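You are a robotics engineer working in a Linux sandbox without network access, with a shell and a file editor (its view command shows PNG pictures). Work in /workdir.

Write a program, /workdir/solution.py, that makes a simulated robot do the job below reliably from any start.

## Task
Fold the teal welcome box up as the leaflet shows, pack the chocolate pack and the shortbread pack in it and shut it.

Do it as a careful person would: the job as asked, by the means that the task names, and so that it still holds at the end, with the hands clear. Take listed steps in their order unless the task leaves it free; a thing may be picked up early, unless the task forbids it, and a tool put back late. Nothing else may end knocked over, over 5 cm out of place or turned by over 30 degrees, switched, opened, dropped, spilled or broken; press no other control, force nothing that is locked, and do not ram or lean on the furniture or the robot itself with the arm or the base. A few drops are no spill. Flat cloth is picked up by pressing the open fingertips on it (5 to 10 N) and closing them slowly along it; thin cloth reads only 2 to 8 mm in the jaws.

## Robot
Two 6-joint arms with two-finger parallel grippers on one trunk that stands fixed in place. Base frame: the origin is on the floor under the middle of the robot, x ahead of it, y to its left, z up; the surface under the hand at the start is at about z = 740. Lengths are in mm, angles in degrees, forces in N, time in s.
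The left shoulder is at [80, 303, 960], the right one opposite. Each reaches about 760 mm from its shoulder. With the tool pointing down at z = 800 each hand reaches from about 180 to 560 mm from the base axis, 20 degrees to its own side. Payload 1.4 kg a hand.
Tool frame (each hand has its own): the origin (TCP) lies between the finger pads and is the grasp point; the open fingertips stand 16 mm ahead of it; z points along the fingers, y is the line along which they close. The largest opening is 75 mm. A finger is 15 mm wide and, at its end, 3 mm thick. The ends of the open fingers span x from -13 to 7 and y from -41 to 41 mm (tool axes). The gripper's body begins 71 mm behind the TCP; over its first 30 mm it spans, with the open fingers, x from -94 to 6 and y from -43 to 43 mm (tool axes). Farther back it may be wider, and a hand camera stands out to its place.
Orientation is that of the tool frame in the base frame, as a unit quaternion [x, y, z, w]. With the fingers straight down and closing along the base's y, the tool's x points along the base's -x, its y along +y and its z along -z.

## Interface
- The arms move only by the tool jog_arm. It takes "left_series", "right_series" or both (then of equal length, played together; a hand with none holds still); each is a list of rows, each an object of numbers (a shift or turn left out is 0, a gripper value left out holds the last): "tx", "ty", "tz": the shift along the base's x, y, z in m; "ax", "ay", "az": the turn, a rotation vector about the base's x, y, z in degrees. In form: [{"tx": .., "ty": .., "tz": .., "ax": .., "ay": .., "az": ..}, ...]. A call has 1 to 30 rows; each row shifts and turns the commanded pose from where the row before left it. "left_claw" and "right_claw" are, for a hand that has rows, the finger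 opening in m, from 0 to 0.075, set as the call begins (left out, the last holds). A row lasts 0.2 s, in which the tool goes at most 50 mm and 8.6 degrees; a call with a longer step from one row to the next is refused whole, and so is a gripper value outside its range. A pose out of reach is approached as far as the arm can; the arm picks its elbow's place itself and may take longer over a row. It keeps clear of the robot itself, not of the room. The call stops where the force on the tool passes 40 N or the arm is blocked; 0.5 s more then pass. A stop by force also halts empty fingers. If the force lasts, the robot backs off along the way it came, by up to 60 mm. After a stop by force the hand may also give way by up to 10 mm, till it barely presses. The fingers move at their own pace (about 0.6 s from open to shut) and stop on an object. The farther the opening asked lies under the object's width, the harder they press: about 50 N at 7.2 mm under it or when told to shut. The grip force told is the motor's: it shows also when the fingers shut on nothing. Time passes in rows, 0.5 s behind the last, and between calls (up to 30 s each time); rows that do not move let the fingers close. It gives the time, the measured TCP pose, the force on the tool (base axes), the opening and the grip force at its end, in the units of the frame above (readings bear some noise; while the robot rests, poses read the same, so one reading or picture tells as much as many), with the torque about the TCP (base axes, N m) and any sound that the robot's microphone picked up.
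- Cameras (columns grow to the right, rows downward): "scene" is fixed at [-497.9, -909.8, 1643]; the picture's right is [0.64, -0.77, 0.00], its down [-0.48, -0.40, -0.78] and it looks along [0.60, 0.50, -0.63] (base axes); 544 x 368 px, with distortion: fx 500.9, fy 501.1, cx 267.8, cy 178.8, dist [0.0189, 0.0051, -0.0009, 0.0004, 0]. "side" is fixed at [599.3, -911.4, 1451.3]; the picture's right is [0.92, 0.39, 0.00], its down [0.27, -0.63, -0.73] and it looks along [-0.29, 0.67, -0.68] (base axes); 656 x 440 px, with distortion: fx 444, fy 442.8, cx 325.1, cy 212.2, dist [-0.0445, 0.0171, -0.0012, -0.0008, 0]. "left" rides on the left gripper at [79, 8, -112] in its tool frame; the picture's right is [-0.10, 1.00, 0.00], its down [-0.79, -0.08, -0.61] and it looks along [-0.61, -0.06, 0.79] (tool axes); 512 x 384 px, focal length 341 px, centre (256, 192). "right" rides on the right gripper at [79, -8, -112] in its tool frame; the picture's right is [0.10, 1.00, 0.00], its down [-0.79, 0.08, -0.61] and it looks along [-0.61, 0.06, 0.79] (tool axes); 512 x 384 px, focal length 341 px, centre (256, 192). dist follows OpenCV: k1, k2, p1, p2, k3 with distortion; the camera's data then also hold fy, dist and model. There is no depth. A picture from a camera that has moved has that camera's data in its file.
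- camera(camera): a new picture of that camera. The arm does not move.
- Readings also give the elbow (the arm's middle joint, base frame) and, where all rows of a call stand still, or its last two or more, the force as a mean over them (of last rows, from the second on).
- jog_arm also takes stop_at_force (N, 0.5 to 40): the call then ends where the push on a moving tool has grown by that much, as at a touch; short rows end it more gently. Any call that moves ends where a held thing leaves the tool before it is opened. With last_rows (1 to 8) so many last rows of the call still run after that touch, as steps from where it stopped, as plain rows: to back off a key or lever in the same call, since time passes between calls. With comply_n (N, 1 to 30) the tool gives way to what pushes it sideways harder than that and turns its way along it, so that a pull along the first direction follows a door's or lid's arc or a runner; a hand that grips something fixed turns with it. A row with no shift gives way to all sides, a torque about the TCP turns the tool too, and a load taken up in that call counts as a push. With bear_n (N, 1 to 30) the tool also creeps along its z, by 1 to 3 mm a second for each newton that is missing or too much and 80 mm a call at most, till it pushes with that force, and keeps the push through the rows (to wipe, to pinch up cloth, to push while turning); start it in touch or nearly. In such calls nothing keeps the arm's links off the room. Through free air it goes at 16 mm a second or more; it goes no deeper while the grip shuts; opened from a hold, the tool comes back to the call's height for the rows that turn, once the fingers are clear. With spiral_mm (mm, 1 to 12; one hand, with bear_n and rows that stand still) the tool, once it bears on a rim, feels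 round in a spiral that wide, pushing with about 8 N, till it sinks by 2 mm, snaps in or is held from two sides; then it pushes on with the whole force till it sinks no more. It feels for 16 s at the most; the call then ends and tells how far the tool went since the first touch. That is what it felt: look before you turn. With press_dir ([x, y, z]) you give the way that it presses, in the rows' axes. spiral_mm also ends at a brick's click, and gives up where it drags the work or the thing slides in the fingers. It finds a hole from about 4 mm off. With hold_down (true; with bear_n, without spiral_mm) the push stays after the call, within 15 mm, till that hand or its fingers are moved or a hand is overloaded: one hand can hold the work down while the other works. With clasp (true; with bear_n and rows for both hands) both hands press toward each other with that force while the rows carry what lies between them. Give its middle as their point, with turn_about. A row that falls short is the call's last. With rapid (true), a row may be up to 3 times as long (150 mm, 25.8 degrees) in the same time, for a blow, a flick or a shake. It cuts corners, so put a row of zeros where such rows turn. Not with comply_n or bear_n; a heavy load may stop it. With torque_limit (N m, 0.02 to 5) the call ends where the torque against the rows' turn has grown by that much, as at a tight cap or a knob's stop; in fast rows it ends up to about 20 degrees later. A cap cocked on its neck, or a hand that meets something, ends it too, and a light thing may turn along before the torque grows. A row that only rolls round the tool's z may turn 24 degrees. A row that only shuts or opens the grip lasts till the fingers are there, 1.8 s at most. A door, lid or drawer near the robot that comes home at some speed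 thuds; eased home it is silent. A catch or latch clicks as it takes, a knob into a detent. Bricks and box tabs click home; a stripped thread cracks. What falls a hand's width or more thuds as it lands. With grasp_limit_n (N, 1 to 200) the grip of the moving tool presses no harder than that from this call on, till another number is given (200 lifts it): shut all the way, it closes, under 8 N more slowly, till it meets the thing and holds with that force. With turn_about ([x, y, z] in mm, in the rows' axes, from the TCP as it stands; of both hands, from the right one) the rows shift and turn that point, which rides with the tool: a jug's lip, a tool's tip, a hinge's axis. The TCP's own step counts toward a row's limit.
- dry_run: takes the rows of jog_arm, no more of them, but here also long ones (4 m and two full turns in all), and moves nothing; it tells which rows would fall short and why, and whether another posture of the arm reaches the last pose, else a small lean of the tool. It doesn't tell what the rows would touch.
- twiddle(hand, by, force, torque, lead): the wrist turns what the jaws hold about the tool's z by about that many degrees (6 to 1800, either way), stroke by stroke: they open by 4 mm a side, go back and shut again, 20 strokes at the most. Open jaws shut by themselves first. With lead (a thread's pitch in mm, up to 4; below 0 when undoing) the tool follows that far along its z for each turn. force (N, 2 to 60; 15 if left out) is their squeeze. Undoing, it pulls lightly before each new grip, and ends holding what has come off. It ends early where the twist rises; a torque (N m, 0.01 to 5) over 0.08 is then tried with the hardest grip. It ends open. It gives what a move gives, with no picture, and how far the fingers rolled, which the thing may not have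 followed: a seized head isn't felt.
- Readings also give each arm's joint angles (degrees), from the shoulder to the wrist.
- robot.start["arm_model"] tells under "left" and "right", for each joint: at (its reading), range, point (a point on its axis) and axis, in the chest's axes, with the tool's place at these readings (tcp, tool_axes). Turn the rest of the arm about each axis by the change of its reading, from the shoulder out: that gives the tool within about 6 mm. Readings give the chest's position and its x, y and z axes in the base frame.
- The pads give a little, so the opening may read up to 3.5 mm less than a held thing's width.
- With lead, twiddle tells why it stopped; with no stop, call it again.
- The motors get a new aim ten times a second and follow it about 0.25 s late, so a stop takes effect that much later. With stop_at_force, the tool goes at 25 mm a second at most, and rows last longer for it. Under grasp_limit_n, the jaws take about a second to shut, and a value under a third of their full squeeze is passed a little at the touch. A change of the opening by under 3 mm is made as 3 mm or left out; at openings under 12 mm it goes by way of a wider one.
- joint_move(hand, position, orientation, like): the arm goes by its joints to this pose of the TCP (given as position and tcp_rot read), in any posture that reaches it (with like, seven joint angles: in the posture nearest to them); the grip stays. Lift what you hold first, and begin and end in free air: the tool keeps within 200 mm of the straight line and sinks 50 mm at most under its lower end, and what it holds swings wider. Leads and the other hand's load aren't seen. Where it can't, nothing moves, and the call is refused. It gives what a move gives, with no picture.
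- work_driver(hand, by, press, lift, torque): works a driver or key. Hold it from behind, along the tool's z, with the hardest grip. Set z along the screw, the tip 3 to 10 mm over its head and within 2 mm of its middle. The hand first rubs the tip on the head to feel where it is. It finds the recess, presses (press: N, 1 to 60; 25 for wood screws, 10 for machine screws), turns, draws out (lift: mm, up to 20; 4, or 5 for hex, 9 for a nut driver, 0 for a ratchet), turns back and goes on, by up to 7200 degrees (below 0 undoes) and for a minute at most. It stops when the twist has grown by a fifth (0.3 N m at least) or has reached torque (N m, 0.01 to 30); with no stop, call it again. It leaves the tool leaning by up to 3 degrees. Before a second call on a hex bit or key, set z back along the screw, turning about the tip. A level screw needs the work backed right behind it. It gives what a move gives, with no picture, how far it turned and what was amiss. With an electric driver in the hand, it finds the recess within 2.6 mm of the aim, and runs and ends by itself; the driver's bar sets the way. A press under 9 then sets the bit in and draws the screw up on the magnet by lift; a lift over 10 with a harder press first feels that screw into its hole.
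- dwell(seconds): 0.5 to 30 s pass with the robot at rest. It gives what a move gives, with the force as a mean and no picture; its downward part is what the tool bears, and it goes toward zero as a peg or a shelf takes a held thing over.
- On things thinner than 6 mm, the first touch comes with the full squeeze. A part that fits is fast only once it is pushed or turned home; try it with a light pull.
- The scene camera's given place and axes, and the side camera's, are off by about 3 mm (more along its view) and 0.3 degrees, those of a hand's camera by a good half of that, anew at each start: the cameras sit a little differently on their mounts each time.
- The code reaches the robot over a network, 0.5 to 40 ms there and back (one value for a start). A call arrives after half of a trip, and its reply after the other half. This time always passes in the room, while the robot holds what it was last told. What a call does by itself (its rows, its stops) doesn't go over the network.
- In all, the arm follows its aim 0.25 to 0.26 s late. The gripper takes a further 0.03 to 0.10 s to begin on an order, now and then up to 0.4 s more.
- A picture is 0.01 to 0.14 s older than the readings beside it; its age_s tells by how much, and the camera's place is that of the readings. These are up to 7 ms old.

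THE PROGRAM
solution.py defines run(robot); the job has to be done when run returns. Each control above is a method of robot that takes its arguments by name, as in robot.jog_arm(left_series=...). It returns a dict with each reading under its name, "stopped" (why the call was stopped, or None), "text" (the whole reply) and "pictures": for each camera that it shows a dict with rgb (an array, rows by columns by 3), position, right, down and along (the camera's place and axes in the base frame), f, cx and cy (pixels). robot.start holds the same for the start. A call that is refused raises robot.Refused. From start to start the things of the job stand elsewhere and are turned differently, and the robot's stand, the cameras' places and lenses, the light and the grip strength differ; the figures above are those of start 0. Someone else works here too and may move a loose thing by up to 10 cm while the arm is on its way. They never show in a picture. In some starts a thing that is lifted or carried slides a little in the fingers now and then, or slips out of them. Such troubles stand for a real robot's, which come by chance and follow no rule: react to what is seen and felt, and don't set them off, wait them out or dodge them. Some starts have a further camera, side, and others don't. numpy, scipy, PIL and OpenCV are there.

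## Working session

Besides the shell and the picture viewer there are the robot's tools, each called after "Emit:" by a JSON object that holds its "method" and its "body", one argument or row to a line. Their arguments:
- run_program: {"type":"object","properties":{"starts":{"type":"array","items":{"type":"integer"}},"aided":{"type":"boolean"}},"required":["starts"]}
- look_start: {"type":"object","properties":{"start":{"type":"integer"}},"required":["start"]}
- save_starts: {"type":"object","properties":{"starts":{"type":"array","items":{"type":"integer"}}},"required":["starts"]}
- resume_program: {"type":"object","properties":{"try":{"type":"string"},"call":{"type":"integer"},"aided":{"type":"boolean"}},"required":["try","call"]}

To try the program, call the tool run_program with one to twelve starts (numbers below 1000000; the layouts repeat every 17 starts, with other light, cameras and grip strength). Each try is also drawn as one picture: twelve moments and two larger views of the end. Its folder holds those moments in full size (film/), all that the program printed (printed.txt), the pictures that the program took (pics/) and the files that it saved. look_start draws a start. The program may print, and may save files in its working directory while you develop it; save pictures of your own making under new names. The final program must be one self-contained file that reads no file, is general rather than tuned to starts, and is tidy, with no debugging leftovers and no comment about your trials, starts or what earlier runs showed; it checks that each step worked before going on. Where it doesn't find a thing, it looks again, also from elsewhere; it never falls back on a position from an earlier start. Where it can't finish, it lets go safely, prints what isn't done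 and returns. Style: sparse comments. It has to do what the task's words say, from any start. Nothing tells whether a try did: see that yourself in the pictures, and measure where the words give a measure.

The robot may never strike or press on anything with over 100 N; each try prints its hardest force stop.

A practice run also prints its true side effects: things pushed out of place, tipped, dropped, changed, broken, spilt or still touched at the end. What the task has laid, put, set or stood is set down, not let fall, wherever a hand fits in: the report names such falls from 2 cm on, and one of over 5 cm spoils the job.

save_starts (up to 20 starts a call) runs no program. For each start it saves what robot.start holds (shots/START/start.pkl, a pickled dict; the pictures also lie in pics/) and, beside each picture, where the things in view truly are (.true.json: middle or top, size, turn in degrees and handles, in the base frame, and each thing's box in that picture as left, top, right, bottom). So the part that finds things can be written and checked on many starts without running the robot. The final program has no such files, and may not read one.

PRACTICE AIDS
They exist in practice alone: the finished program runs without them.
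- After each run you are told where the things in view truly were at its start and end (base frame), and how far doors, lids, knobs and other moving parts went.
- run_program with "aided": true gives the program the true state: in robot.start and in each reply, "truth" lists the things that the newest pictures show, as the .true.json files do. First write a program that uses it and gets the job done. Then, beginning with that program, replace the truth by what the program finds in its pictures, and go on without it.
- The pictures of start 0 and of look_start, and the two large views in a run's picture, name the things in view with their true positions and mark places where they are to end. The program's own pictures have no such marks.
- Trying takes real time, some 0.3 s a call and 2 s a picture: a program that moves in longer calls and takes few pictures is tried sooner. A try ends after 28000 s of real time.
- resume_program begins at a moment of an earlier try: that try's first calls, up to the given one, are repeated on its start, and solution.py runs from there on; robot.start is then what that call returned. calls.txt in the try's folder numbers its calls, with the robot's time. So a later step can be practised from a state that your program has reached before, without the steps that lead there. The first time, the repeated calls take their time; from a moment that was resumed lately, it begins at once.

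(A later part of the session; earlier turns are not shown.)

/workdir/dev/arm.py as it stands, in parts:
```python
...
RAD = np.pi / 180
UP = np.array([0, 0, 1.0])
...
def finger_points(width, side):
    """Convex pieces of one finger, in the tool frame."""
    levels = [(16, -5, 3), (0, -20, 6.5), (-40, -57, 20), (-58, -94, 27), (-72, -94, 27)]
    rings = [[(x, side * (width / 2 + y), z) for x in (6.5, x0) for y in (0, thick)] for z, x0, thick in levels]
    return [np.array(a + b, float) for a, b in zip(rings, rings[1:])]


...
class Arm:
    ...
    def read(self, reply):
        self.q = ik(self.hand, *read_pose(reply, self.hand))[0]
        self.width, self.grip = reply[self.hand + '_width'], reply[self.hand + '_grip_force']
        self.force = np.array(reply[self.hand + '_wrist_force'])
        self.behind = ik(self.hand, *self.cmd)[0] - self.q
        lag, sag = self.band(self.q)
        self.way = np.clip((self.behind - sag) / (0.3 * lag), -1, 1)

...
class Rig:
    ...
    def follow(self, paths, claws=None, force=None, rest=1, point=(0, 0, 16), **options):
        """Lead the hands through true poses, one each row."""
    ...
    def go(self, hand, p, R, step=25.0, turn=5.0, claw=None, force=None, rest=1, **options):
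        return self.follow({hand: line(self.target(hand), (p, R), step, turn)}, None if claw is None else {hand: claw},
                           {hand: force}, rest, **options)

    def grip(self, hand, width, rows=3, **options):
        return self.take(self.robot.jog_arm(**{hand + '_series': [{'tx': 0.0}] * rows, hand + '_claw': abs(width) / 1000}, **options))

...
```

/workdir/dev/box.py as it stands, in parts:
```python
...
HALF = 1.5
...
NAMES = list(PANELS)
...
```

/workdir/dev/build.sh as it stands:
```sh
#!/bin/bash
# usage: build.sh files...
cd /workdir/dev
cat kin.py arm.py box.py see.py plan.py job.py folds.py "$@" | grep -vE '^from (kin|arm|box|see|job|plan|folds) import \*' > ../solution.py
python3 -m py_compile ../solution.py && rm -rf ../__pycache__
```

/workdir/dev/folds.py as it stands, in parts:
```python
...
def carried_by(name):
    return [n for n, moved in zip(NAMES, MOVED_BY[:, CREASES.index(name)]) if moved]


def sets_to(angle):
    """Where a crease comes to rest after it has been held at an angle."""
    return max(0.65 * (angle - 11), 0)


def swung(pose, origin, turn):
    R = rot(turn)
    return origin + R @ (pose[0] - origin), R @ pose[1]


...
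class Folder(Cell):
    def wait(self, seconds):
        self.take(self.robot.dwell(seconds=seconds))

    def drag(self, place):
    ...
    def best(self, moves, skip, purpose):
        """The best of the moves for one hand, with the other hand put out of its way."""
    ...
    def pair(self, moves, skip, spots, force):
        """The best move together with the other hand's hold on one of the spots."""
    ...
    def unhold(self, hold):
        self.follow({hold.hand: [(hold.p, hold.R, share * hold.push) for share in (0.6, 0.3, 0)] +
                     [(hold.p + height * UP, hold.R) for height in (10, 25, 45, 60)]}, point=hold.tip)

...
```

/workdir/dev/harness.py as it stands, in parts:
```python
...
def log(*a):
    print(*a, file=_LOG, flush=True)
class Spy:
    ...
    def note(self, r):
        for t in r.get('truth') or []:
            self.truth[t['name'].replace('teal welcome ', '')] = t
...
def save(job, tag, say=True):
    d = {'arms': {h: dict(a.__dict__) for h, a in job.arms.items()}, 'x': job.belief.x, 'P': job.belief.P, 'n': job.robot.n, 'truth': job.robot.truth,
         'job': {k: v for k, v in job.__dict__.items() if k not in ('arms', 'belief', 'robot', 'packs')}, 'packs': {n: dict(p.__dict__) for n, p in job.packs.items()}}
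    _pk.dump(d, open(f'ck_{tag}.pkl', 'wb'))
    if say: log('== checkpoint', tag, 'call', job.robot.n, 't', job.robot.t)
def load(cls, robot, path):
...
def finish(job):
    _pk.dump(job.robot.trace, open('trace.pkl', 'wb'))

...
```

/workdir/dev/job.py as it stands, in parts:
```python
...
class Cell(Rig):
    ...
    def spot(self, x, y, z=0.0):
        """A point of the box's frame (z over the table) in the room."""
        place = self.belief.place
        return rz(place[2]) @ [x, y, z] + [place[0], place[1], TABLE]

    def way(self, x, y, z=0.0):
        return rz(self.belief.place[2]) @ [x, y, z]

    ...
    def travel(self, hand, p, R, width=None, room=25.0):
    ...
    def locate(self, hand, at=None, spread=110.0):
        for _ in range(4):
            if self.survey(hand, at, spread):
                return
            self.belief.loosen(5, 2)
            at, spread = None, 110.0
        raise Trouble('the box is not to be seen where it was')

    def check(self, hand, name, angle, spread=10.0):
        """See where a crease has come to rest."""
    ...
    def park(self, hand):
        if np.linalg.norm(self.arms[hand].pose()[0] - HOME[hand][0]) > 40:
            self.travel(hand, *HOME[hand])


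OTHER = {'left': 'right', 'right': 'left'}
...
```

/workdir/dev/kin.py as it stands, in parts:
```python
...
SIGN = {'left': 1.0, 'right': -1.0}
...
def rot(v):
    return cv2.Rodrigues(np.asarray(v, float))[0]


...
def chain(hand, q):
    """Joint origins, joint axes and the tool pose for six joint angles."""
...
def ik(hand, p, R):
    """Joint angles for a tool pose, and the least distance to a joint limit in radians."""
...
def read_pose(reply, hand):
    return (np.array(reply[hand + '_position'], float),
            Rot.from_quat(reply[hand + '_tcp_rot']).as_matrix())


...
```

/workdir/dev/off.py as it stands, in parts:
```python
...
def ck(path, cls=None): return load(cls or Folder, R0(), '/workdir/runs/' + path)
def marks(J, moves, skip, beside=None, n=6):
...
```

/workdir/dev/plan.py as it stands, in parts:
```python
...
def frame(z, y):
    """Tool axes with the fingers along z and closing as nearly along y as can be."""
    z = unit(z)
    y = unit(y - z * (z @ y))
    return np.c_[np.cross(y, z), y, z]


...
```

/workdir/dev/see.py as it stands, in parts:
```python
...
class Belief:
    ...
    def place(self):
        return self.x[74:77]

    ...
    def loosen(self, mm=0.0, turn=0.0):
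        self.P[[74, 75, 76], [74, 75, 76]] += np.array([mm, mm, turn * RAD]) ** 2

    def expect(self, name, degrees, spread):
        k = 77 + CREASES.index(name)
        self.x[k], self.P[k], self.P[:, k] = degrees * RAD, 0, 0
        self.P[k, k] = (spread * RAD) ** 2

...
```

View /workdir/runs/040_start10/film.png

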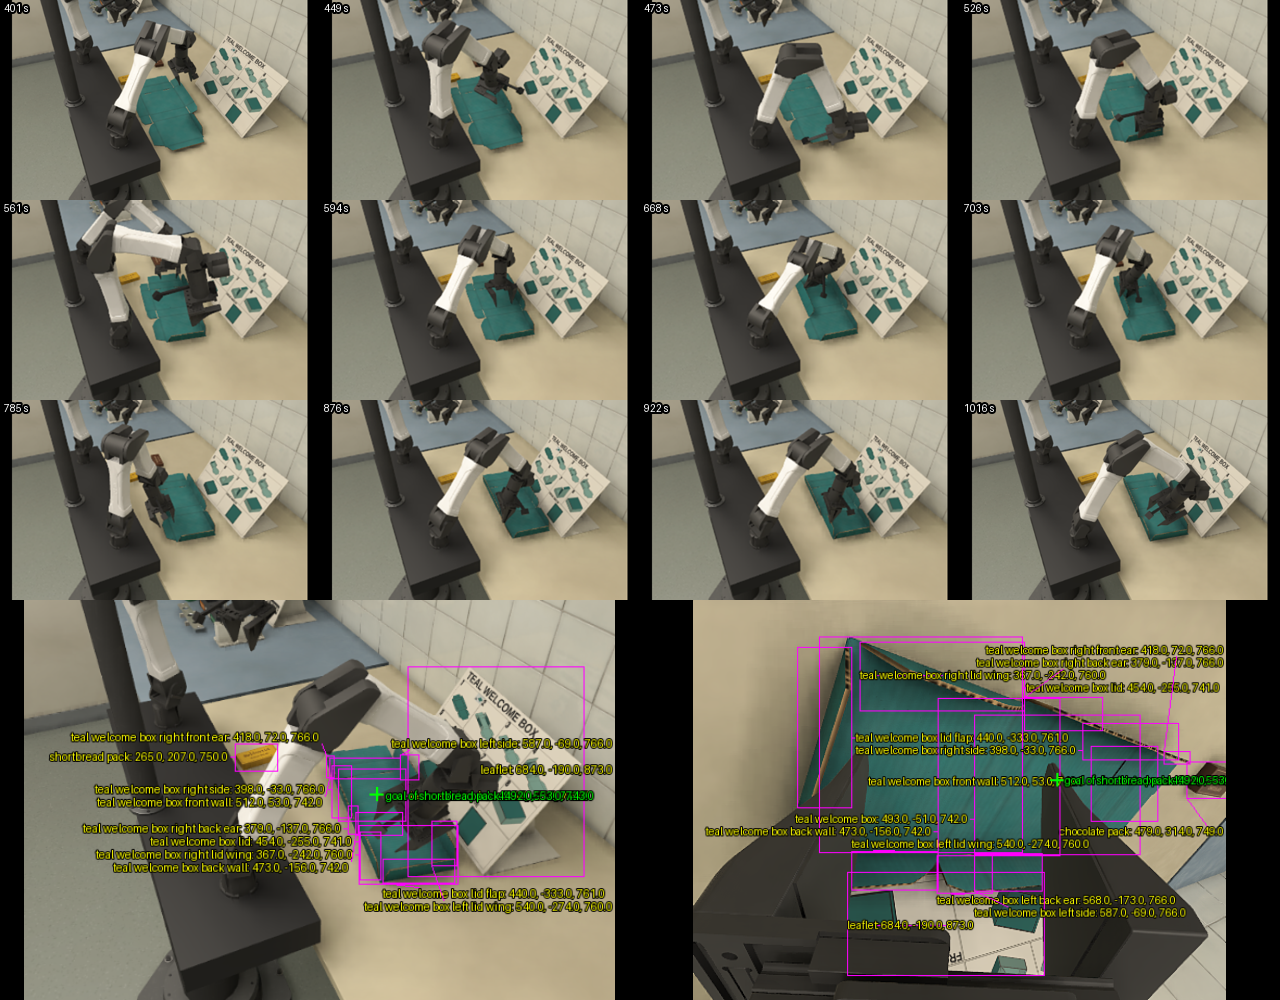

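View /workdir/start0/pics/000_scene.png

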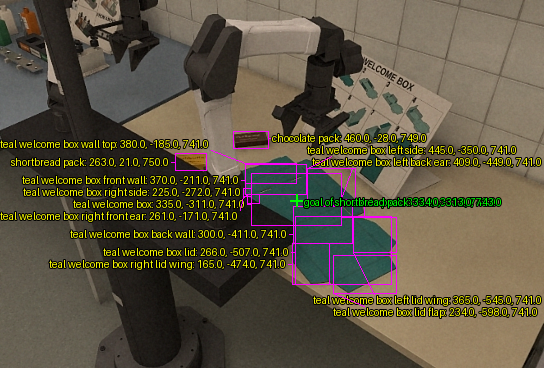

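```bash
cd /workdir/dev && cat > ears.py <<'EOF'
from folds import *


class Sweep:
    """One finger of the open hand takes an ear round its crease, and the other closes in behind the side."""
    wide, radius = 56.0, 34.0

    def __init__(self, cell, name, hand, flip, lean, roll, twist):
        sx, sy = (1 if '+' in name else -1), (-1 if 'front' in name else 1)
        self.hand, self.flip, self.options = hand, flip, (hand, flip, lean, roll, twist)
        self.out, self.normal = cell.way(0, sy), cell.way(-sx, 0)
        self.origin = cell.spot(sx * 94, sy * 78.3, 30)
        self.R = frame(-UP + np.tan(lean * RAD) * self.out + np.tan(roll * RAD) * self.normal, flip * self.along(90 + twist))
        self.cost = (abs(lean) + 2 * abs(roll) + abs(twist)) / 300 + 0.2 * (self.R[:, 0] @ self.out > 0)

    def along(self, angle):
        return self.out * np.cos(angle * RAD) + self.normal * np.sin(angle * RAD)

    def pose(self, angle, width, gap=0.0, height=0.0):
        finger = finger_points(width, self.flip)[0] @ self.R.T
        tip, ahead = finger[:4].mean(0), self.along(angle + 90)
        back = ((finger - tip) @ ahead).max() + HALF + gap
        return self.origin + self.radius * self.along(angle) - back * ahead + height * UP - tip, self.R

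    def backing(self, angle):
        """The opening at which the outer finger touches the side."""
        p = self.pose(angle, self.wide)[0]
        gap = ((self.origin - p - finger_points(self.wide, -self.flip)[0] @ self.R.T) @ self.normal).min() - 4
        return min(self.wide - gap / abs(self.R[:, 1] @ self.normal), self.wide)

    def outline(self):
        return [(*self.pose(angle, self.wide, gap, height), self.wide, 0 * UP)
                for angle, gap, height in ((0, 14, 45), (0, 14, 0), (45, 0, 0), (90, 0, 0), (140, 0, 0), (75, 4, 45))]


class Ears(Folder):
    def sweeps(self, name):
        return [Sweep(self, name, hand, flip, lean, roll, twist) for hand in SIGN for flip in (1, -1)
                for lean in (-35, -20, 0, 20) for roll in (-15, 0, 15) for twist in (-20, 0, 20)]

    def sweep(self, move, start, goal):
        hand, wide = move.hand, move.wide
        self.travel(hand, *move.pose(start, wide, 14, 45), wide)
        self.go(hand, *move.pose(start, wide, 14), 12, rest=0)
        self.follow({hand: [move.pose(start, wide, 7)] + [move.pose(angle, wide) for angle in np.arange(start, 106, 7.5)]})
        self.note('at 105', hand)
        width = wide
        for angle in np.linspace(105, goal, 4)[1:]:
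            width = min(move.backing(angle), width - 3.1)
            self.follow({hand: [move.pose(angle, width)]}, {hand: width})
            self.note(f'at {angle:.0f}', hand)
        self.wait(8)
        self.note('held', hand)
        self.follow({hand: [move.pose(angle, wide) for angle in np.linspace(goal - 15, 75, 5)]}, {hand: wide}, rest=0)
        self.go(hand, *move.pose(75, wide, 4, 45), 15)
EOF
cat > x12.py <<'EOF'
def run(robot):
    J = load(Ears, robot, '/workdir/runs/040_start10/ck_611.pkl'); robot = J.robot
    try:
        hand = J.drag(np.array([400, -25, 175 * RAD])); J.locate(hand); J.locate(OTHER[hand]); save(J, 'placed')
        for end, y in (('front', 1), ('back', -1)):
            for mark in '+-':
                name = f'{end} ear{mark}'
                move, hold = J.pair(J.sweeps(name), carried_by('side' + mark), [(x, y * k) for x in (-30, 30) for k in (30, 60, 105)], 14)
                J.park(move.hand)
                J.hold(hold)
                J.sweep(move, 0, 140)
                J.unhold(hold)
                J.check(move.hand, name, 82)
        J.park('left'); J.park('right'); save(J, 'all')
    except Trouble as e: log(e)
    finally: finish(J)
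EOF
sed -i 's/(kin|arm|box|see|job|plan|folds)/(kin|arm|box|see|job|plan|folds|ears|front|lid|packs)/' build.sh
./build.sh ears.py harness.py xb.py x12.py && python3 mock.py && cut -c1-130 /tmp/mock/log.txt | grep -E 'pair|move|Trouble|no '
```

```text
mock calls 69 sim 143 real 21
611 move the box  ('right', 106, 0, 10) 0.27 T 493,-51 y169 side+=80 side-=80 inner=12 flap=81 wing+=86 wing-=89
618 pair  ('left', -1, -20, 0, 20) 1 ('right', 30, 105, -60, 20, 180) 1.0 T 493,-51 y169 
633 pair  ('left', -1, -35, -15, 0) 1 ('right', 30, 105, 60, 20, 180) 1.0 T 493,-51 y169 
648 pair  ('right', 1, -20, -15, 20) 0.86 ('left', 30, -30, -60, 20, 180) 0.86 T 493,-51 y169 
663 pair  ('right', -1, -20, -15, -20) 0.43 ('left', 30, -105, -60, 20, 180) 0.43 T 493,-51 y169 
```

Emit:
{"method": "resume_program", "body": {
  "try": "040",
  "call": 611,
  "aided": true
}}

```text
refused: try: one of 029_start10, 030_start10, 031_start10, 032_start10, 033_start10, 034_start10, 035_start10, 036_start10, 037_start10, 038_start10, 039_start10, 040_start10
```

Emit:
{"method": "resume_program", "body": {
  "try": "040_start10",
  "call": 611,
  "aided": true
}}

```text
start 10: the program ran to its end; ended at 1179 s after 66 calls; force stops 1, the hardest at 40 N; side effects: none; picture: runs/041_start10/film.png
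truly, at the start (base frame, mm): teal welcome box middle [354.0, -43.0, 741.0], turned 177.0 degrees; chocolate pack middle [479.0, 314.0, 749.0], turned 81.0 degrees; teal welcome box inside top [354.0, -45.0, 743.0], turned 177.0 degrees; shortbread pack middle [265.0, 203.0, 750.0], turned 0.0 degrees; teal welcome box right side middle [238.0, -37.0, 741.0], turned to 0.0 degrees (shut 90.0, open 0.0); teal welcome box inner wall middle [363.0, 118.0, 741.0], turned to 0.0 degrees (shut 90.0, open 0.0); teal welcome box right front ear middle [244.0, 70.0, 741.0], turned to -0.0 degrees (shut 90.0, open 0.0); teal welcome box wall top middle [362.0, 91.0, 741.0], turned to -0.0 degrees (shut 90.0, open 0.0); teal welcome box right back ear middle [232.0, -142.0, 741.0], turned to 0.0 degrees (shut 90.0, open 0.0); teal welcome box front wall middle [360.0, 63.0, 741.0], turned to -0.0 degrees (shut 90.0, open 0.0); teal welcome box back wall middle [348.0, -150.0, 741.0], turned to -0.0 degrees (shut 90.0, open 0.0); teal welcome box left side middle [470.0, -50.0, 741.0], turned to 0.0 degrees (shut 90.0, open 0.0); teal welcome box right lid wing middle [237.0, -248.0, 741.0], turned to 0.0 degrees (shut 90.0, open 0.0); teal welcome box left front ear middle [476.0, 57.0, 741.0], turned to -0.0 degrees (shut 90.0, open 0.0); teal welcome box left back ear middle [464.0, -155.0, 741.0], turned to 0.0 degrees (shut 90.0, open 0.0); teal welcome box lid middle [342.0, -250.0, 741.0], turned to 0.0 degrees (shut 90.0, open 0.0)
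truly, at the end (base frame, mm): teal welcome box middle [433.0, -37.0, 742.0], turned 172.0 degrees; chocolate pack middle [479.0, 314.0, 749.0], turned 81.0 degrees; teal welcome box inside top [432.0, -38.0, 743.0], turned 172.0 degrees; shortbread pack middle [265.0, 207.0, 750.0], turned 4.0 degrees; teal welcome box front wall middle [448.0, 69.0, 742.0], turned to 0.2 degrees (shut 90.0, open 0.0); teal welcome box wall top middle [452.0, 96.0, 742.0], turned to -0.1 degrees (shut 90.0, open 0.0); teal welcome box right front ear middle [356.0, 83.0, 766.0], turned to 4.8 degrees (shut 90.0, open 0.0); teal welcome box inner wall middle [455.0, 123.0, 747.0], turned to 11.5 degrees (shut 90.0, open 0.0); teal welcome box left front ear middle [517.0, 34.0, 775.0], turned to 82.2 degrees (shut 90.0, open 0.0); teal welcome box right side middle [338.0, -23.0, 766.0], turned to 80.8 degrees (shut 90.0, open 0.0); teal welcome box right back ear middle [323.0, -128.0, 766.0], turned to 0.4 degrees (shut 90.0, open 0.0); teal welcome box left side middle [532.0, -51.0, 764.0], turned to 68.7 degrees (shut 90.0, open 0.0); teal welcome box right lid wing middle [315.0, -232.0, 760.0], turned to 86.3 degrees (shut 90.0, open 0.0); teal welcome box back wall middle [417.0, -142.0, 742.0], turned to -0.0 degrees (shut 90.0, open 0.0); teal welcome box lid middle [403.0, -242.0, 741.0], turned to 0.0 degrees (shut 90.0, open 0.0); teal welcome box left back ear middle [517.0, -156.0, 764.0], turned to -0.7 degrees (shut 90.0, open 0.0)
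truly, parts that move: teal welcome box right side turns from 90 (shut) to 0 (open) degrees: 0 at the start, 0 to 136.3 on the way, 80.8 at the end; teal welcome box inner wall turns from 90 (shut) to 0 (open) degrees: 0 at the start, 0 to 11.5 on the way, 11.5 at the end; teal welcome box right front ear turns from 90 (shut) to 0 (open) degrees: -0 at the start, -3.7 to 19.4 on the way, 4.8 at the end; teal welcome box wall top turns from 90 (shut) to 0 (open) degrees: -0 at the start, -0.1 to 0.2 on the way, -0.1 at the end; teal welcome box right back ear turns from 90 (shut) to 0 (open) degrees: 0 at the start, -3.6 to 7.4 on the way, 0.4 at the end; teal welcome box front wall turns from 90 (shut) to 0 (open) degrees: -0 at the start, -5.3 to 0.9 on the way, 0.2 at the end; teal welcome box back wall turns from 90 (shut) to 0 (open) degrees: -0 at the start, -1.7 to 1.4 on the way, -0 at the end; teal welcome box left side turns from 90 (shut) to 0 (open) degrees: 0 at the start, 0 to 82.4 on the way, 68.7 at the end
```

```bash
cd /workdir && dev/L 170 70 's/ T \([0-9]*,-*[0-9]*\) y/ \1 y/; s/; the commanded.*//'
```

```text
041_start10
611 move the box  ('right', 106, 0, 10) 0.27 493,-51 y169 side+=80 side-=80 inner=12 flap=81 wing+=86 wing-=89
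look 619 right 0.98 [415.9 -32.1] 171.1 err fear--3 | 418,-35 y171 
look 621 left 0.99 [415.6 -31.9] 171.2 err fear--3 | 418,-35 y171 
== checkpoint placed call 621 t 1039.2
621 pair  ('left', -1, 0, 0, 20) 1 ('right', 30, 105, 60, 20, 180) 1.0 418,-35 y171 
628 at 105 tip [ 102.7 -118.8   29.2] w 55.4 418,-35 y171 z743 t1 side+=109 fear+=19 front=-5
629 at 117 tip [ 100.2 -113.4   27.5] w 46.0 418,-35 y171 z743 t1 side+=107
630 at 128 tip [ 101.  -106.8   26. ] w 42.7 418,-36 y171 z743 t1 
631 at 140 tip [101.9 -99.4  25.9] w 39.4 419,-36 y170 z743 t1 
632 held tip [101.4 -98.5  25.8] w 39.2 419,-36 y170 z743 t1 
look 637 left 0.92 [421.1 -34.9] 168.8 err fear--3 | 423,-39 y168 side+=81 fear+=6 front=-1
   seen front ear+ 5 true 6 in 2 ck 637
637 pair  ('left', 1, -35, -15, 0) 0.02 ('right', 30, 105, 60, 20, 180) 0.02 423,-39 y168 
644 at 105 tip [-100.3  -88.    30.5] w 56.1 423,-39 y168 side-=82 fear-=88
645 at 117 tip [-91.9 -79.8  24.5] w 40.0 423,-39 y168 side-=78 fear-=103
646 at 128 tip [-96.7 -71.4  30.5] w 37.0 423,-39 y168 side-=72 fear-=122
647 at 140 tip [-99.6 -62.6  35. ] w 33.0 423,-39 y168 side-=69 fear-=138
648 held tip [-100.1  -62.1   34.9] w 33.0 423,-39 y168 fear-=140
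look 653 left 0.84 [421.2 -32.7] 168.4 err side-+12 fear--3 | 423,-39 y168 fear-=82
look 655 left 0.8 [420.1 -34.3] 168.3 err side-+12 fear-+62 | 423,-39 y168 
look 657 left 0.53 [420.1 -34.3] 168.3 err side-+12 fear-+62 | 423,-39 y168 
look 659 left 0.56 [420.1 -34.3] 168.3 err side-+12 fear-+62 | 423,-39 y168 
look 661 left 0.79 [420.2 -34.3] 168.4 err side-+12 | 423,-39 y168 
   seen front ear- 82 true 82 in 10 ck 661
661 pair  ('right', -1, 0, 0, 0) 1 ('left', 30, -105, -60, 20, 180) 1.0 423,-39 y168 
668 at 105 tip [106.  113.8  33. ] w 55.4 425,-39 y169 side+=111 bear+=7
669 at 117 tip [ 98.4 110.5  32.9] w 42.0 425,-39 y169 back=-2
670 at 128 tip [ 97.4 105.6  32.8] w 38.9 425,-39 y169 side+=112 fear+=4
671 at 140 tip [97.4 91.9 33.1] w 35.6 426,-38 y169 side+=110 bear+=5
672 held tip [97.2 89.5 33.2] w 35.6 426,-38 y169 
look 677 right 0.9 [430.9 -33.9] 172.0 err side-+11 | 433,-37 y172 side+=81 bear+=0 back=-0
   seen back ear+ 0 true 0 in 2 ck 677
there is no room for both hands
```

View /workdir/runs/041_start10/film.png

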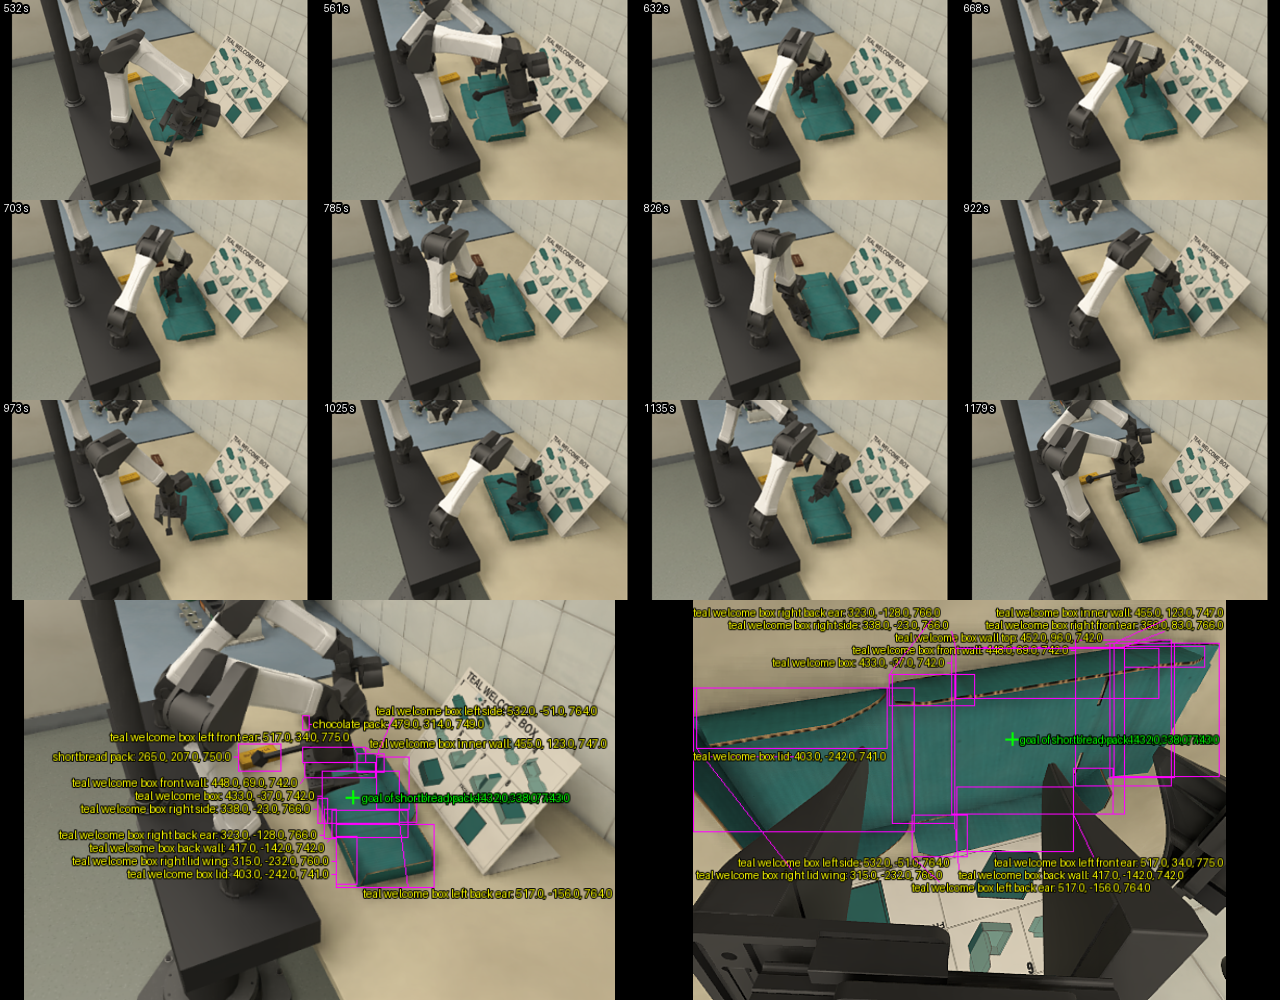

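```bash
cd /workdir/dev && cat > ears.py <<'EOF'
from folds import *


class Twist(Crease):
    """An ear held from above by its faces and turned about its crease, between the angles low and high."""

    def __init__(self, cell, name, low, high, hand, flip, lean):
        super().__init__(cell, name, 117 if '+' in name else -117)
        self.hand, self.low, self.high, self.options = hand, low, high, (hand, flip, lean, high)
        self.up = self.axis * np.sign(self.axis[2])
        self.R = frame(-self.up - np.tan(lean * RAD) * self.out, flip * self.normal)
        self.radius = 42 if self.R[:, 0] @ self.out > 0 else 32
        self.cost = abs(lean) / 200 + (140 - high) / 25

    def pose(self, angle, height=0.0):
        R = rot(self.axis * angle * RAD) @ self.R
        return self.origin + self.radius * self.along(angle) + height * self.up - 16 * R[:, 2], R

    def outline(self):
        return [(*self.pose(angle, height), 30, 0 * UP) for angle, height in
                [(self.low, 45), (sets_to(self.high), 45)] + [(a, 0) for a in np.linspace(self.low, self.high, 6)]]


class Ears(Folder):
    def twists(self, name):
        return [Twist(self, name, self.belief.angle(name), high, hand, flip, lean) for hand in SIGN for flip in (1, -1)
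                for high in (140, 130, 115, 100, 85) for lean in (-30, -15, 0, 15, 30, 45)]

    def fold_ear(self, name):
        spots = [(x, y) for x in (-40, 40) for y in (-106, -50, 50, 106, 190)]
        twist, hold = self.pair(self.twists(name), carried_by('side' + name[-1]), spots, 10)
        hand, rest = twist.hand, sets_to(twist.high)
        self.park(hand)
        self.hold(hold)
        self.travel(hand, *twist.pose(twist.low, 45), 30)
        self.go(hand, *twist.pose(twist.low), 10)
        self.grip(hand, 0, 2)
        self.note('gripped', hand)
        if self.arms[hand].width > 1.2:
            self.follow({hand: [twist.pose(angle) for angle in np.linspace(twist.low, twist.high, 20)]})
            self.note('turned', hand)
            self.wait(8)
            self.follow({hand: [twist.pose(angle) for angle in np.linspace(twist.high, rest + 3, 9)]})
            self.note('back', hand)
        else:
            rest = twist.low
        self.grip(hand, 30)
        self.go(hand, *twist.pose(rest, 45), 12)
        self.unhold(hold)
        return self.check(hand, name, rest)
EOF
cat > x12.py <<'EOF'
def run(robot):
    J = load(Ears, robot, '/workdir/runs/041_start10/ck_placed.pkl'); robot = J.robot
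    try:
        for name in ('back ear+', 'back ear-', 'front ear+', 'front ear-'):
            for k in range(3):
                if J.belief.angle(name) < 74: J.fold_ear(name)
        J.park('left'); J.park('right'); save(J, 'all')
    except Trouble as e: log(e)
    finally: finish(J)
EOF
./build.sh ears.py harness.py xb.py x12.py && python3 mock.py && cut -c1-130 /tmp/mock/log.txt | grep -E 'pair|move|Trouble|no '
```

```text
mock calls 42 sim 100 real 14
621 pair  ('left', 1, 0, 140) 0.03 ('right', -40, 190, 60, 20, 180) 0.03 T 418,-35 y171 side+=80 side-=80 inner=12 flap=81 wing+=8
635 pair  ('right', 1, 15, 140) 0.76 ('left', 40, -106, -60, 20, 270) 0.76 T 418,-35 y171 
649 pair  ('left', -1, 15, 140) 0.44 ('right', 40, 190, 60, 20, 180) 0.44 T 418,-35 y171 
there is no room for both hands
```

```bash
cd /workdir/dev && cat off.py && cat > /tmp/o3.py <<'EOF'
import sys; sys.path.insert(0,'/workdir/dev')
from off import *
EOF
python3 - <<'EOF'
import re
print(open('/workdir/dev/o2.py').read())
EOF
```

```text
# offline access to a checkpoint
import os, runpy, numpy as np
os.environ['MOCK'] = '1'; os.makedirs('/tmp/mock', exist_ok=True); os.chdir('/tmp/mock')
G = runpy.run_path('/workdir/solution.py'); G = G['run'].__globals__; globals().update({k: v for k, v in G.items() if not k.startswith('__')})
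class R0:
    start = {}; Refused = Exception
    def adopt(s, j): pass
def ck(path, cls=None): return load(cls or Folder, R0(), '/workdir/runs/' + path)
def marks(J, moves, skip, beside=None, n=6):
    out = []
    for m in moves:
        other = J.arms[OTHER[m.hand]]
        poses = beside.outline() if beside else [(*HOME[other.hand], 75)]
        S = J.space(m.hand, skip, [(other.solve(*p[:2])[0], p[2]) for p in poses]); S.marks = np.full(4, -9.)
        f = S.rate(m.outline()); out.append((f - m.cost, m.options, round(f, 2), round(m.cost, 2), np.round(S.marks, 2).tolist()))
    for o in sorted(out, key=lambda o: -o[0])[:n]: print(*o[1:])
exec(open('/workdir/dev/off.py').read())
import pickle, re
tr = pickle.load(open('/workdir/runs/030_start10/trace.pkl', 'rb'))
J = ck('030_start10/ck_wing-.pkl')
for n, name, k, r, st in tr:
    if name == 'jog_arm' and 'right_series' in k and 143 < n < 200:
        (p, R), _, _ = st['right']
        m = re.search(r'short by ([\d.]+) mm', r['text'])
        q = ik('right', p, R)[0]
        ds = [box_distance(surface(pc, 8) @ R.T + p, PLATFORM) for pc in hand_pieces(55)[-4:]]
        o = chain('right', q)[0]
        print(n, m and m.group(1), p, np.round(ds), 'wrist', o[3], o[4], np.degrees(q)) if n < 160 or m is None and n<172 else None
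```

```bash
cd /workdir/dev && cat > o3.py <<'EOF'
exec(open('/workdir/dev/off.py').read())
J = ck('041_start10/ck_placed.pkl', Ears)
for x, y, yaw in ((416,-32,171),(380,-20,180),(350,-20,180)):
    J.belief.place[:] = x, y, yaw*RAD; print('---', x, y, yaw)
    for name in ('back ear+', 'back ear-', 'front ear+', 'front ear-'):
        print(name); marks(J, J.twists(name), carried_by('side'+name[-1]), n=3)
EOF
python3 o3.py
```

```text
--- 416 -32 171
back ear+
('left', 1, 0, 140) 0.04 0.0 [0.04, 1.56, 1.73, 1.52]
('left', 1, -15, 140) -0.01 0.07 [0.91, 1.69, 0.52, -0.01]
('left', 1, 0, 130) 0.05 0.4 [0.05, 1.57, 1.73, 1.52]
back ear-
('right', 1, 30, 140) 0.85 0.15 [0.85, 0.91, 1.6, 7.0]
('right', 1, 15, 140) 0.76 0.07 [0.76, 0.94, 1.61, 8.72]
('right', 1, 30, 130) 0.92 0.55 [1.43, 0.92, 1.6, 7.03]
front ear+
('left', -1, 15, 140) 0.46 0.07 [0.46, 3.28, 2.4, 4.36]
('right', -1, 0, 140) 0.3 0.0 [0.3, 4.05, 2.4, 3.49]
('right', -1, 0, 130) 0.55 0.4 [0.55, 4.05, 2.4, 3.51]
front ear-
('left', 1, 0, 140) -1.0 0.0 [-9.0, -9.0, -9.0, -9.0]
('left', -1, 0, 140) -1.0 0.0 [-9.0, -9.0, -9.0, -9.0]
('right', 1, 0, 140) -1.0 0.0 [-9.0, -9.0, -9.0, -9.0]
--- 380 -20 180
back ear+
('left', 1, 0, 140) 0.0 0.0 [0.0, 1.56, 0.77, 0.31]
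('right', 1, 30, 140) 0.12 0.15 [0.52, 0.12, 2.07, 1.94]
('left', 1, 0, 130) 0.0 0.4 [0.0, 1.57, 0.82, 0.37]
back ear-
('right', 1, 30, 140) 0.91 0.15 [1.19, 0.91, 2.15, 5.9]
('right', 1, 15, 140) 0.78 0.07 [0.78, 0.94, 2.17, 7.66]
('right', 1, 30, 130) 0.92 0.55 [1.19, 0.92, 2.15, 5.93]
front ear+
('right', -1, 0, 130) 1 0.4 [1.22, 4.05, 1.33, 1.09]
('right', -1, 0, 140) 0.59 0.0 [0.59, 4.05, 1.33, 1.09]
('right', -1, 0, 115) 1 1.0 [1.7, 4.05, 1.32, 1.02]
front ear-
('left', -1, 30, 130) 1 0.55 [1.33, 3.79, 2.4, 5.63]
('left', -1, 15, 140) 0.5 0.07 [0.5, 4.21, 2.4, 7.21]
('left', -1, 30, 140) 0.52 0.15 [0.52, 3.79, 2.4, 5.6]
--- 350 -20 180
back ear+
('right', 1, 30, 140) 0.12 0.15 [0.26, 0.12, 0.89, 0.46]
('right', 1, 30, 130) 0.12 0.55 [0.26, 0.12, 0.89, 0.46]
('left', -1, 0, 140) -1.0 0.0 [-9.0, -9.0, -9.0, -9.0]
back ear-
('right', 1, 15, 140) 0.94 0.07 [1.19, 0.94, 2.4, 6.17]
('right', 1, 30, 140) 0.91 0.15 [1.47, 0.91, 2.4, 4.39]
('right', 1, 0, 140) 0.67 0.0 [0.67, 1.01, 2.4, 7.91]
front ear+
('right', -1, 0, 140) -0.34 0.0 [0.35, 4.05, 0.16, -0.34]
('right', -1, 0, 130) -0.36 0.4 [1.0, 4.05, 0.16, -0.36]
('left', 1, 0, 140) -1.0 0.0 [-9.0, -9.0, -9.0, -9.0]
front ear-
('left', -1, 15, 140) 1 0.07 [1.33, 4.21, 2.4, 5.7]
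('left', -1, 30, 140) 1 0.15 [1.2, 3.79, 2.4, 4.08]
('left', -1, 0, 140) 0.66 0.0 [0.66, 4.07, 2.4, 7.48]
```

```bash
cd /workdir/dev && python3 - <<'EOF'
s = open('ears.py').read()
s = s.replace('''class Ears(Folder):
''', '''class Tow(Crease):
    """A standing side held by its faces, by which the box is slid to another place."""

    def __init__(self, cell, name, place, hand, flip, lean, shift):
        super().__init__(cell, name, shift)
        self.hand, self.name, self.options = hand, name, (name, hand, flip, lean, shift)
        angle, now = cell.belief.angle(name), cell.belief.place
        self.up = self.along(angle)
        self.R = frame(-self.up + np.tan(lean * RAD) * self.axis, flip * self.along(angle + 90))
        self.p, self.centre = self.origin + 27 * self.up - 16 * self.R[:, 2], cell.spot(0, 0)
        self.shift, self.turn = np.r_[place[:2] - now[:2], 0], (place[2] - now[2] + np.pi) % (2 * np.pi) - np.pi
        self.cost = abs(lean) / 200 + abs(shift) / 300

    def at(self, t, height=0.0):
        p, R = swung((self.p + height * self.up, self.R), self.centre, UP * self.turn * t)
        return p + self.shift * t, R

    def outline(self):
        return [(*self.at(t, height), 30, 0 * UP) for t, height in ((0, 45), (0, 0), (0.5, 0), (1, 0), (1, 45))]


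class Ears(Folder):
    def tow(self, place):
        tow = self.best([Tow(self, name, place, hand, flip, lean, shift) for name in ('side+', 'side-') for hand in SIGN
                         for flip in (1, -1) for lean in (-30, -15, 0, 15, 30) for shift in (-30, 0, 30)
                         if self.belief.angle(name) > 60], NAMES, 'move the box')
        hand = tow.hand
        self.travel(hand, *tow.at(0, 45), 30)
        self.go(hand, *tow.at(0), 10)
        self.grip(hand, 0, 2)
        if self.arms[hand].width > 1.2:
            n = int(max(np.linalg.norm(tow.shift) / 12, abs(tow.turn) / RAD / 3)) + 3
            self.follow({hand: [tow.at(k / n, 2) for k in range(n + 1)]})
            self.belief.place[:] += [*tow.shift[:2], tow.turn]
        self.note('towed', hand)
        self.grip(hand, 30)
        self.go(hand, *tow.at(1, 45), 12)
        self.belief.loosen(5, 2)
        self.belief.expect(tow.name, self.belief.angle(tow.name), 3)
        self.locate(hand)

''')
open('ears.py','w').write(s)
s = open('x12.py').read()
s = s.replace("    try:\n", "    try:\n        J.tow(np.array([380, -20, np.pi])); save(J, 'placed')\n")
open('x12.py','w').write(s)
EOF
./build.sh ears.py harness.py xb.py x12.py && python3 mock.py && cut -c1-130 /tmp/mock/log.txt | grep -E 'pair|move|Trouble|no '
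```

```text
mock calls 36 sim 82 real 16
621 move the box  ('side+', 'left', 1, 0, 0) 1 T 418,-35 y171 side+=80 side-=80 inner=12 flap=81 wing+=86 wing-=89
629 pair  ('left', 1, 0, 140) 0.0 ('right', -40, 190, 60, 20, 180) 0.0 T 418,-35 y171 
643 pair  ('right', 1, 15, 140) 0.78 ('left', 40, -106, -60, 20, 270) 0.78 T 418,-35 y171 
there is no room for both hands
```

```bash
cd /workdir/dev && python3 - <<'EOF'
s = open('ears.py').read()
s = s.replace('''        return [Twist(self, name, self.belief.angle(name), high, hand, flip, lean) for hand in SIGN for flip in (1, -1)
                for high in (140, 130, 115, 100, 85) for lean in (-30, -15, 0, 15, 30, 45)]''',
'''        low, hand = self.belief.angle(name), 'left' if 'front' in name else 'right'
        return [Twist(self, name, low, high, hand, flip, lean) for flip in (1, -1) for high in (142, 132, 115, 95, 75, 60)
                for lean in (-30, -15, 0, 15, 30, 45) if sets_to(high) > low + 4]''')
s = s.replace("(140 - high) / 25", "(142 - high) / 40")
open('ears.py','w').write(s)
EOF
./build.sh ears.py harness.py xb.py x12.py && python3 mock.py && cut -c1-130 /tmp/mock/log.txt | grep -E 'pair|move|Trouble|no '
```

```text
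mock calls 79 sim 181 real 19
621 move the box  ('side+', 'left', 1, 0, 0) 1 T 418,-35 y171 side+=80 side-=80 inner=12 flap=81 wing+=86 wing-=89
629 pair  ('right', 1, 30, 142) 0.12 ('left', 40, -106, -60, 40, 180) 0.12 T 418,-35 y171 
642 pair  ('right', 1, 15, 142) 0.78 ('left', 40, -106, -60, 20, 270) 0.78 T 418,-35 y171 
656 pair  ('left', 1, 0, 60) 0.38 ('right', 40, 190, -60, 20, 180) 0.38 T 418,-35 y171 
670 pair  ('left', -1, 15, 142) 1 ('right', 40, 190, 60, 20, 180) 1.0 T 418,-35 y171 
684 pair  ('left', -1, 30, 132) 1 ('right', 40, 190, 60, 20, 180) 1.0 T 418,-35 y171 
```

Emit:
{"method": "resume_program", "body": {
  "try": "041_start10",
  "call": 621,
  "aided": true
}}

```text
start 10: the program ran to its end; ended at 1284 s after 89 calls; force stops 0; side effects: none; picture: runs/042_start10/film.png
truly, at the start (base frame, mm): teal welcome box middle [354.0, -43.0, 741.0], turned 177.0 degrees; chocolate pack middle [479.0, 314.0, 749.0], turned 81.0 degrees; teal welcome box inside top [354.0, -45.0, 743.0], turned 177.0 degrees; shortbread pack middle [265.0, 203.0, 750.0], turned 0.0 degrees; teal welcome box right side middle [238.0, -37.0, 741.0], turned to 0.0 degrees (shut 90.0, open 0.0); teal welcome box inner wall middle [363.0, 118.0, 741.0], turned to 0.0 degrees (shut 90.0, open 0.0); teal welcome box right front ear middle [244.0, 70.0, 741.0], turned to -0.0 degrees (shut 90.0, open 0.0); teal welcome box wall top middle [362.0, 91.0, 741.0], turned to -0.0 degrees (shut 90.0, open 0.0); teal welcome box right back ear middle [232.0, -142.0, 741.0], turned to 0.0 degrees (shut 90.0, open 0.0); teal welcome box front wall middle [360.0, 63.0, 741.0], turned to -0.0 degrees (shut 90.0, open 0.0); teal welcome box back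 wall middle [348.0, -150.0, 741.0], turned to -0.0 degrees (shut 90.0, open 0.0); teal welcome box left side middle [470.0, -50.0, 741.0], turned to 0.0 degrees (shut 90.0, open 0.0); teal welcome box right lid wing middle [237.0, -248.0, 741.0], turned to 0.0 degrees (shut 90.0, open 0.0); teal welcome box left front ear middle [476.0, 57.0, 741.0], turned to -0.0 degrees (shut 90.0, open 0.0); teal welcome box left back ear middle [464.0, -155.0, 741.0], turned to 0.0 degrees (shut 90.0, open 0.0); teal welcome box lid middle [342.0, -250.0, 741.0], turned to 0.0 degrees (shut 90.0, open 0.0)
truly, at the end (base frame, mm): teal welcome box middle [409.0, -21.0, 742.0], turned 178.0 degrees; chocolate pack middle [479.0, 314.0, 749.0], turned 81.0 degrees; teal welcome box inside top [408.0, -22.0, 743.0], turned 178.0 degrees; shortbread pack middle [265.0, 207.0, 750.0], turned 4.0 degrees; teal welcome box lid flap middle [400.0, -307.0, 761.0], turned to 81.1 degrees (shut 90.0, open 0.0); teal welcome box right lid wing middle [314.0, -228.0, 760.0], turned to 86.4 degrees (shut 90.0, open 0.0); teal welcome box lid middle [402.0, -228.0, 741.0], turned to 0.9 degrees (shut 90.0, open 0.0); teal welcome box left lid wing middle [489.0, -234.0, 760.0], turned to 88.6 degrees (shut 90.0, open 0.0); teal welcome box inner wall middle [413.0, 140.0, 747.0], turned to 11.5 degrees (shut 90.0, open 0.0); teal welcome box right back ear middle [337.0, -101.0, 771.0], turned to 80.0 degrees (shut 90.0, open 0.0); teal welcome box back wall middle [405.0, -127.0, 742.0], turned to -1.2 degrees (shut 90.0, open 0.0); teal welcome box wall top middle [413.0, 113.0, 742.0], turned to 0.1 degrees (shut 90.0, open 0.0); teal welcome box right front ear middle [344.0, 63.0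, 771.0], turned to 84.0 degrees (shut 90.0, open 0.0); teal welcome box front wall middle [412.0, 86.0, 742.0], turned to 0.7 degrees (shut 90.0, open 0.0); teal welcome box left back ear middle [474.0, -104.0, 771.0], turned to 83.8 degrees (shut 90.0, open 0.0); teal welcome box left front ear middle [478.0, 62.0, 770.0], turned to 77.4 degrees (shut 90.0, open 0.0)
truly, parts that move: teal welcome box right side turns from 90 (shut) to 0 (open) degrees: 0 at the start, 0 to 81.1 on the way, 80.3 at the end; teal welcome box inner wall turns from 90 (shut) to 0 (open) degrees: 0 at the start, 0 to 11.5 on the way, 11.5 at the end; teal welcome box right front ear turns from 90 (shut) to 0 (open) degrees: -0 at the start, -0.8 to 142 on the way, 84 at the end; teal welcome box wall top turns from 90 (shut) to 0 (open) degrees: -0 at the start, -0 to 0.1 on the way, 0.1 at the end; teal welcome box right back ear turns from 90 (shut) to 0 (open) degrees: 0 at the start, -0.8 to 135.7 on the way, 80 at the end; teal welcome box front wall turns from 90 (shut) to 0 (open) degrees: -0 at the start, -0 to 0.7 on the way, 0.7 at the end; teal welcome box back wall turns from 90 (shut) to 0 (open) degrees: -0 at the start, -2.7 to 0.5 on the way, -1.2 at the end; teal welcome box left side turns from 90 (shut) to 0 (open) degrees: 0 at the start, 0 to 82.7 on the way, 80.9 at the end
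```

```bash
cd /workdir && dev/L 150 70 's/ T \([0-9]*,-*[0-9]*\) y/ \1 y/; s/ tip \[[^]]*\]//; s/; the commanded.*//'
```

```text
042_start10
621 move the box  ('side+', 'left', 1, 0, 0) 1 418,-35 y171 side+=80 side-=80 inner=12 flap=81 wing+=86 wing-=89
626 towed w 2.0 395,-26 y178 
look 630 left 0.98 [395.2 -22.1] 178.7 err fear--3 | 395,-26 y178 
== checkpoint placed call 630 t 1060.5
630 pair  ('right', 1, 30, 142) 0.11 ('left', 40, -106, -60, 40, 180) 0.11 395,-26 y178 
636 gripped w 2.2 397,-25 y179 wing+=78
   ! 637 jog_arm the right forearm leant on something, up to 4 N
637 turned w 2.2 402,-20 y-178 side+=78 bear+=135 wing+=86
   ! 638 dwell the right forearm leant on something, up to 6 N
   ! 639 jog_arm the right forearm leant on something, up to 6 N
639 back w 2.2 401,-21 y-179 bear+=85
look 644 right 0.93 [398.  -18.2] 181.9 err fear--3 | 401,-21 y-179 bear+=80
   seen back ear+ 81 true 80 in 2 ck 644
644 pair  ('right', 1, 30, 142) 0.65 ('left', -40, -106, -60, 40, 180) 0.53 401,-21 y-179 
651 gripped w 2.0 400,-20 y-179 
652 turned w 2.0 401,-21 y-178 bear-=142
654 back w 2.0 400,-20 y-179 bear-=88
look 659 right 1.0 [397.5 -15.2] 181.2 err  | 400,-20 y-179 bear-=84
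   seen back ear- 84 true 84 in 2 ck 659
659 pair  ('left', 1, 0, 60) 0.76 ('right', 40, 190, -60, 20, 180) 0.76 400,-20 y-179 
666 gripped w 2.0 405,-22 y180 side+=81
667 turned w 2.0 405,-22 y180 fear+=59
669 back w 2.0 405,-22 y180 z743 t1 fear+=35
look 674 left 0.91 [403.9 -18.7] 180.1 err  | 405,-22 y180 fear+=33
look 676 left 0.88 [404.3 -18.6] 180.1 err  | 405,-22 y180 
   seen front ear+ 32 true 33 in 4 ck 676
676 pair  ('left', -1, 0, 142) 1 ('right', 40, 190, 60, 20, 180) 1.0 405,-22 y180 
683 gripped w 2.2 406,-23 y179 z742 t1 back=-3 lid=2
684 turned w 2.0 408,-23 y179 z745 t1 fear+=141
686 back w 2.0 408,-22 y179 z742 t1 fear+=88
look 691 left 0.9 [407.  -16.9] 179.2 err  | 408,-23 y179 fear+=84
look 693 left 0.98 [406.9 -18. ] 178.9 err  | 408,-23 y179 
   seen front ear+ 82 true 84 in 4 ck 693
693 pair  ('left', -1, 45, 132) 0.83 ('right', 40, 190, 60, 20, 180) 0.83 408,-23 y179 
700 gripped w 2.0 408,-23 y179 side-=78 fear-=-4
701 turned w 2.0 417,-24 y176 z747 t2 side-=82 fear-=131 lid=4
703 back w 2.0 409,-21 y178 fear-=81 lid=1
look 708 left 0.87 [408.8 -15.7] 178.5 err  | 409,-21 y178 fear-=77
   seen front ear- 77 true 77 in 2 ck 708
== checkpoint all call 710 t 1284.1
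```

```bash
cd /workdir/runs/042_start10 && ls film && sed -n '636,641p' calls.txt | cut -c1-150; cd /workdir/dev; cat > o3.py <<'EOF'
exec(open('/workdir/dev/off.py').read())
import pickle
J = ck('042_start10/ck_placed.pkl', Ears)
tr = pickle.load(open('/workdir/runs/042_start10/trace.pkl', 'rb'))
for n, name, k, r, st in tr:
    if n == 638:
        for h in SIGN:
            q = ik(h, *read_pose(r, h))[0]; o,_,p,R = chain(h, q); print(h, np.degrees(q), '\n', o[1:5], p, R[:,2], R[:,0])
        print(r['text'])
EOF
python3 o3.py
```

```text
00_1016s.png
01_1016s.png
02_1073s.png
03_1073s.png
04_1131s.png
05_1131s.png
06_1191s.png
07_1191s.png
08_1254s.png
09_1254s.png
10_1284s.png
11_1284s.png
636 1075.6 s jog_arm
637 1080.3 s jog_arm
638 1088.8 s dwell
639 1091.6 s jog_arm
640 1092.9 s jog_arm
641 1094.5 s jog_arm
left [-20.6  39.4  24.7   9.5 -39.3  16.9] 
 [[  78.7  293.   960. ]
 [ 235.6  234.1 1164. ]
 [ 386.5  177.5  969.9]
 [ 406.1  170.1  898.9]] [371.   81.3 755.8] [-0.  -0.7 -0.7] [-0.7  0.5 -0.4]
right [ 44.   59.1 -21.   72.4  -6.    1.7] 
 [[  74.4 -286.1  960. ]
 [ 237.5 -128.9 1095.5]
 [ 403.    30.6  991.5]
 [ 384.3   12.6  922.1]] [324.  -67.7 782.5] [-0.2 -0.3 -0.9] [-0.7 -0.6  0.3]
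time: 1088.8
left_position: [371.0, 81.3, 755.8]
left_tcp_rot: [0.345, 0.867, -0.337, 0.124]
left_wrist_force: [-0.8, 0.7, 10.2]
left_mean force: [-0.29, 0.27, 9.6]
left_torque: [-0.16, 0.03, 0.19]
left_width: 0.0
left_grip_force: 40.7
left_joint angles: [20.6, 39.4, 0.0, 114.6, 9.5, 50.8, -16.8]
left_elbow: [236.0, 234.1, 1163.9]
right_position: [324.0, -67.7, 782.5]
right_tcp_rot: [-0.363, 0.913, -0.116, -0.144]
right_wrist_force: [-2.4, -5.0, 2.4]
right_mean force: [-3.66, -5.67, 2.7]
right_torque: [0.12, -0.26, -0.23]
right_width: 2.2
right_grip_force: 58.5
right_joint angles: [44.0, 59.1, 0.0, 69.0, 72.4, 96.0, 1.7]
right_elbow: [238.1, -129.0, 1094.9]
the right forearm leant on something, up to 6 N
chest position: [-0.1, -0.1, 959.7]
chest axes: [[1.0, 0.0, 0.0001], [0.0, 1.0, 0.0001], [-0.0001, -0.0001, 1.0]]
stops so far: 2, the hardest at 40 N
```

```bash
cd /workdir/runs/042_start10 && python3 -c "
import cv2,numpy as np
ims=[cv2.imread('film/'+f) for f in ('02_1073s.png','03_1073s.png','04_1131s.png','05_1131s.png')]
print([i.shape for i in ims])
ims=[cv2.resize(i,(640,440)) for i in ims]
cv2.imwrite('/tmp/s.png',np.vstack([np.hstack(ims[:2]),np.hstack(ims[2:])]))"
```

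```text
[(400, 640, 3), (400, 640, 3), (400, 640, 3), (400, 640, 3)]
```

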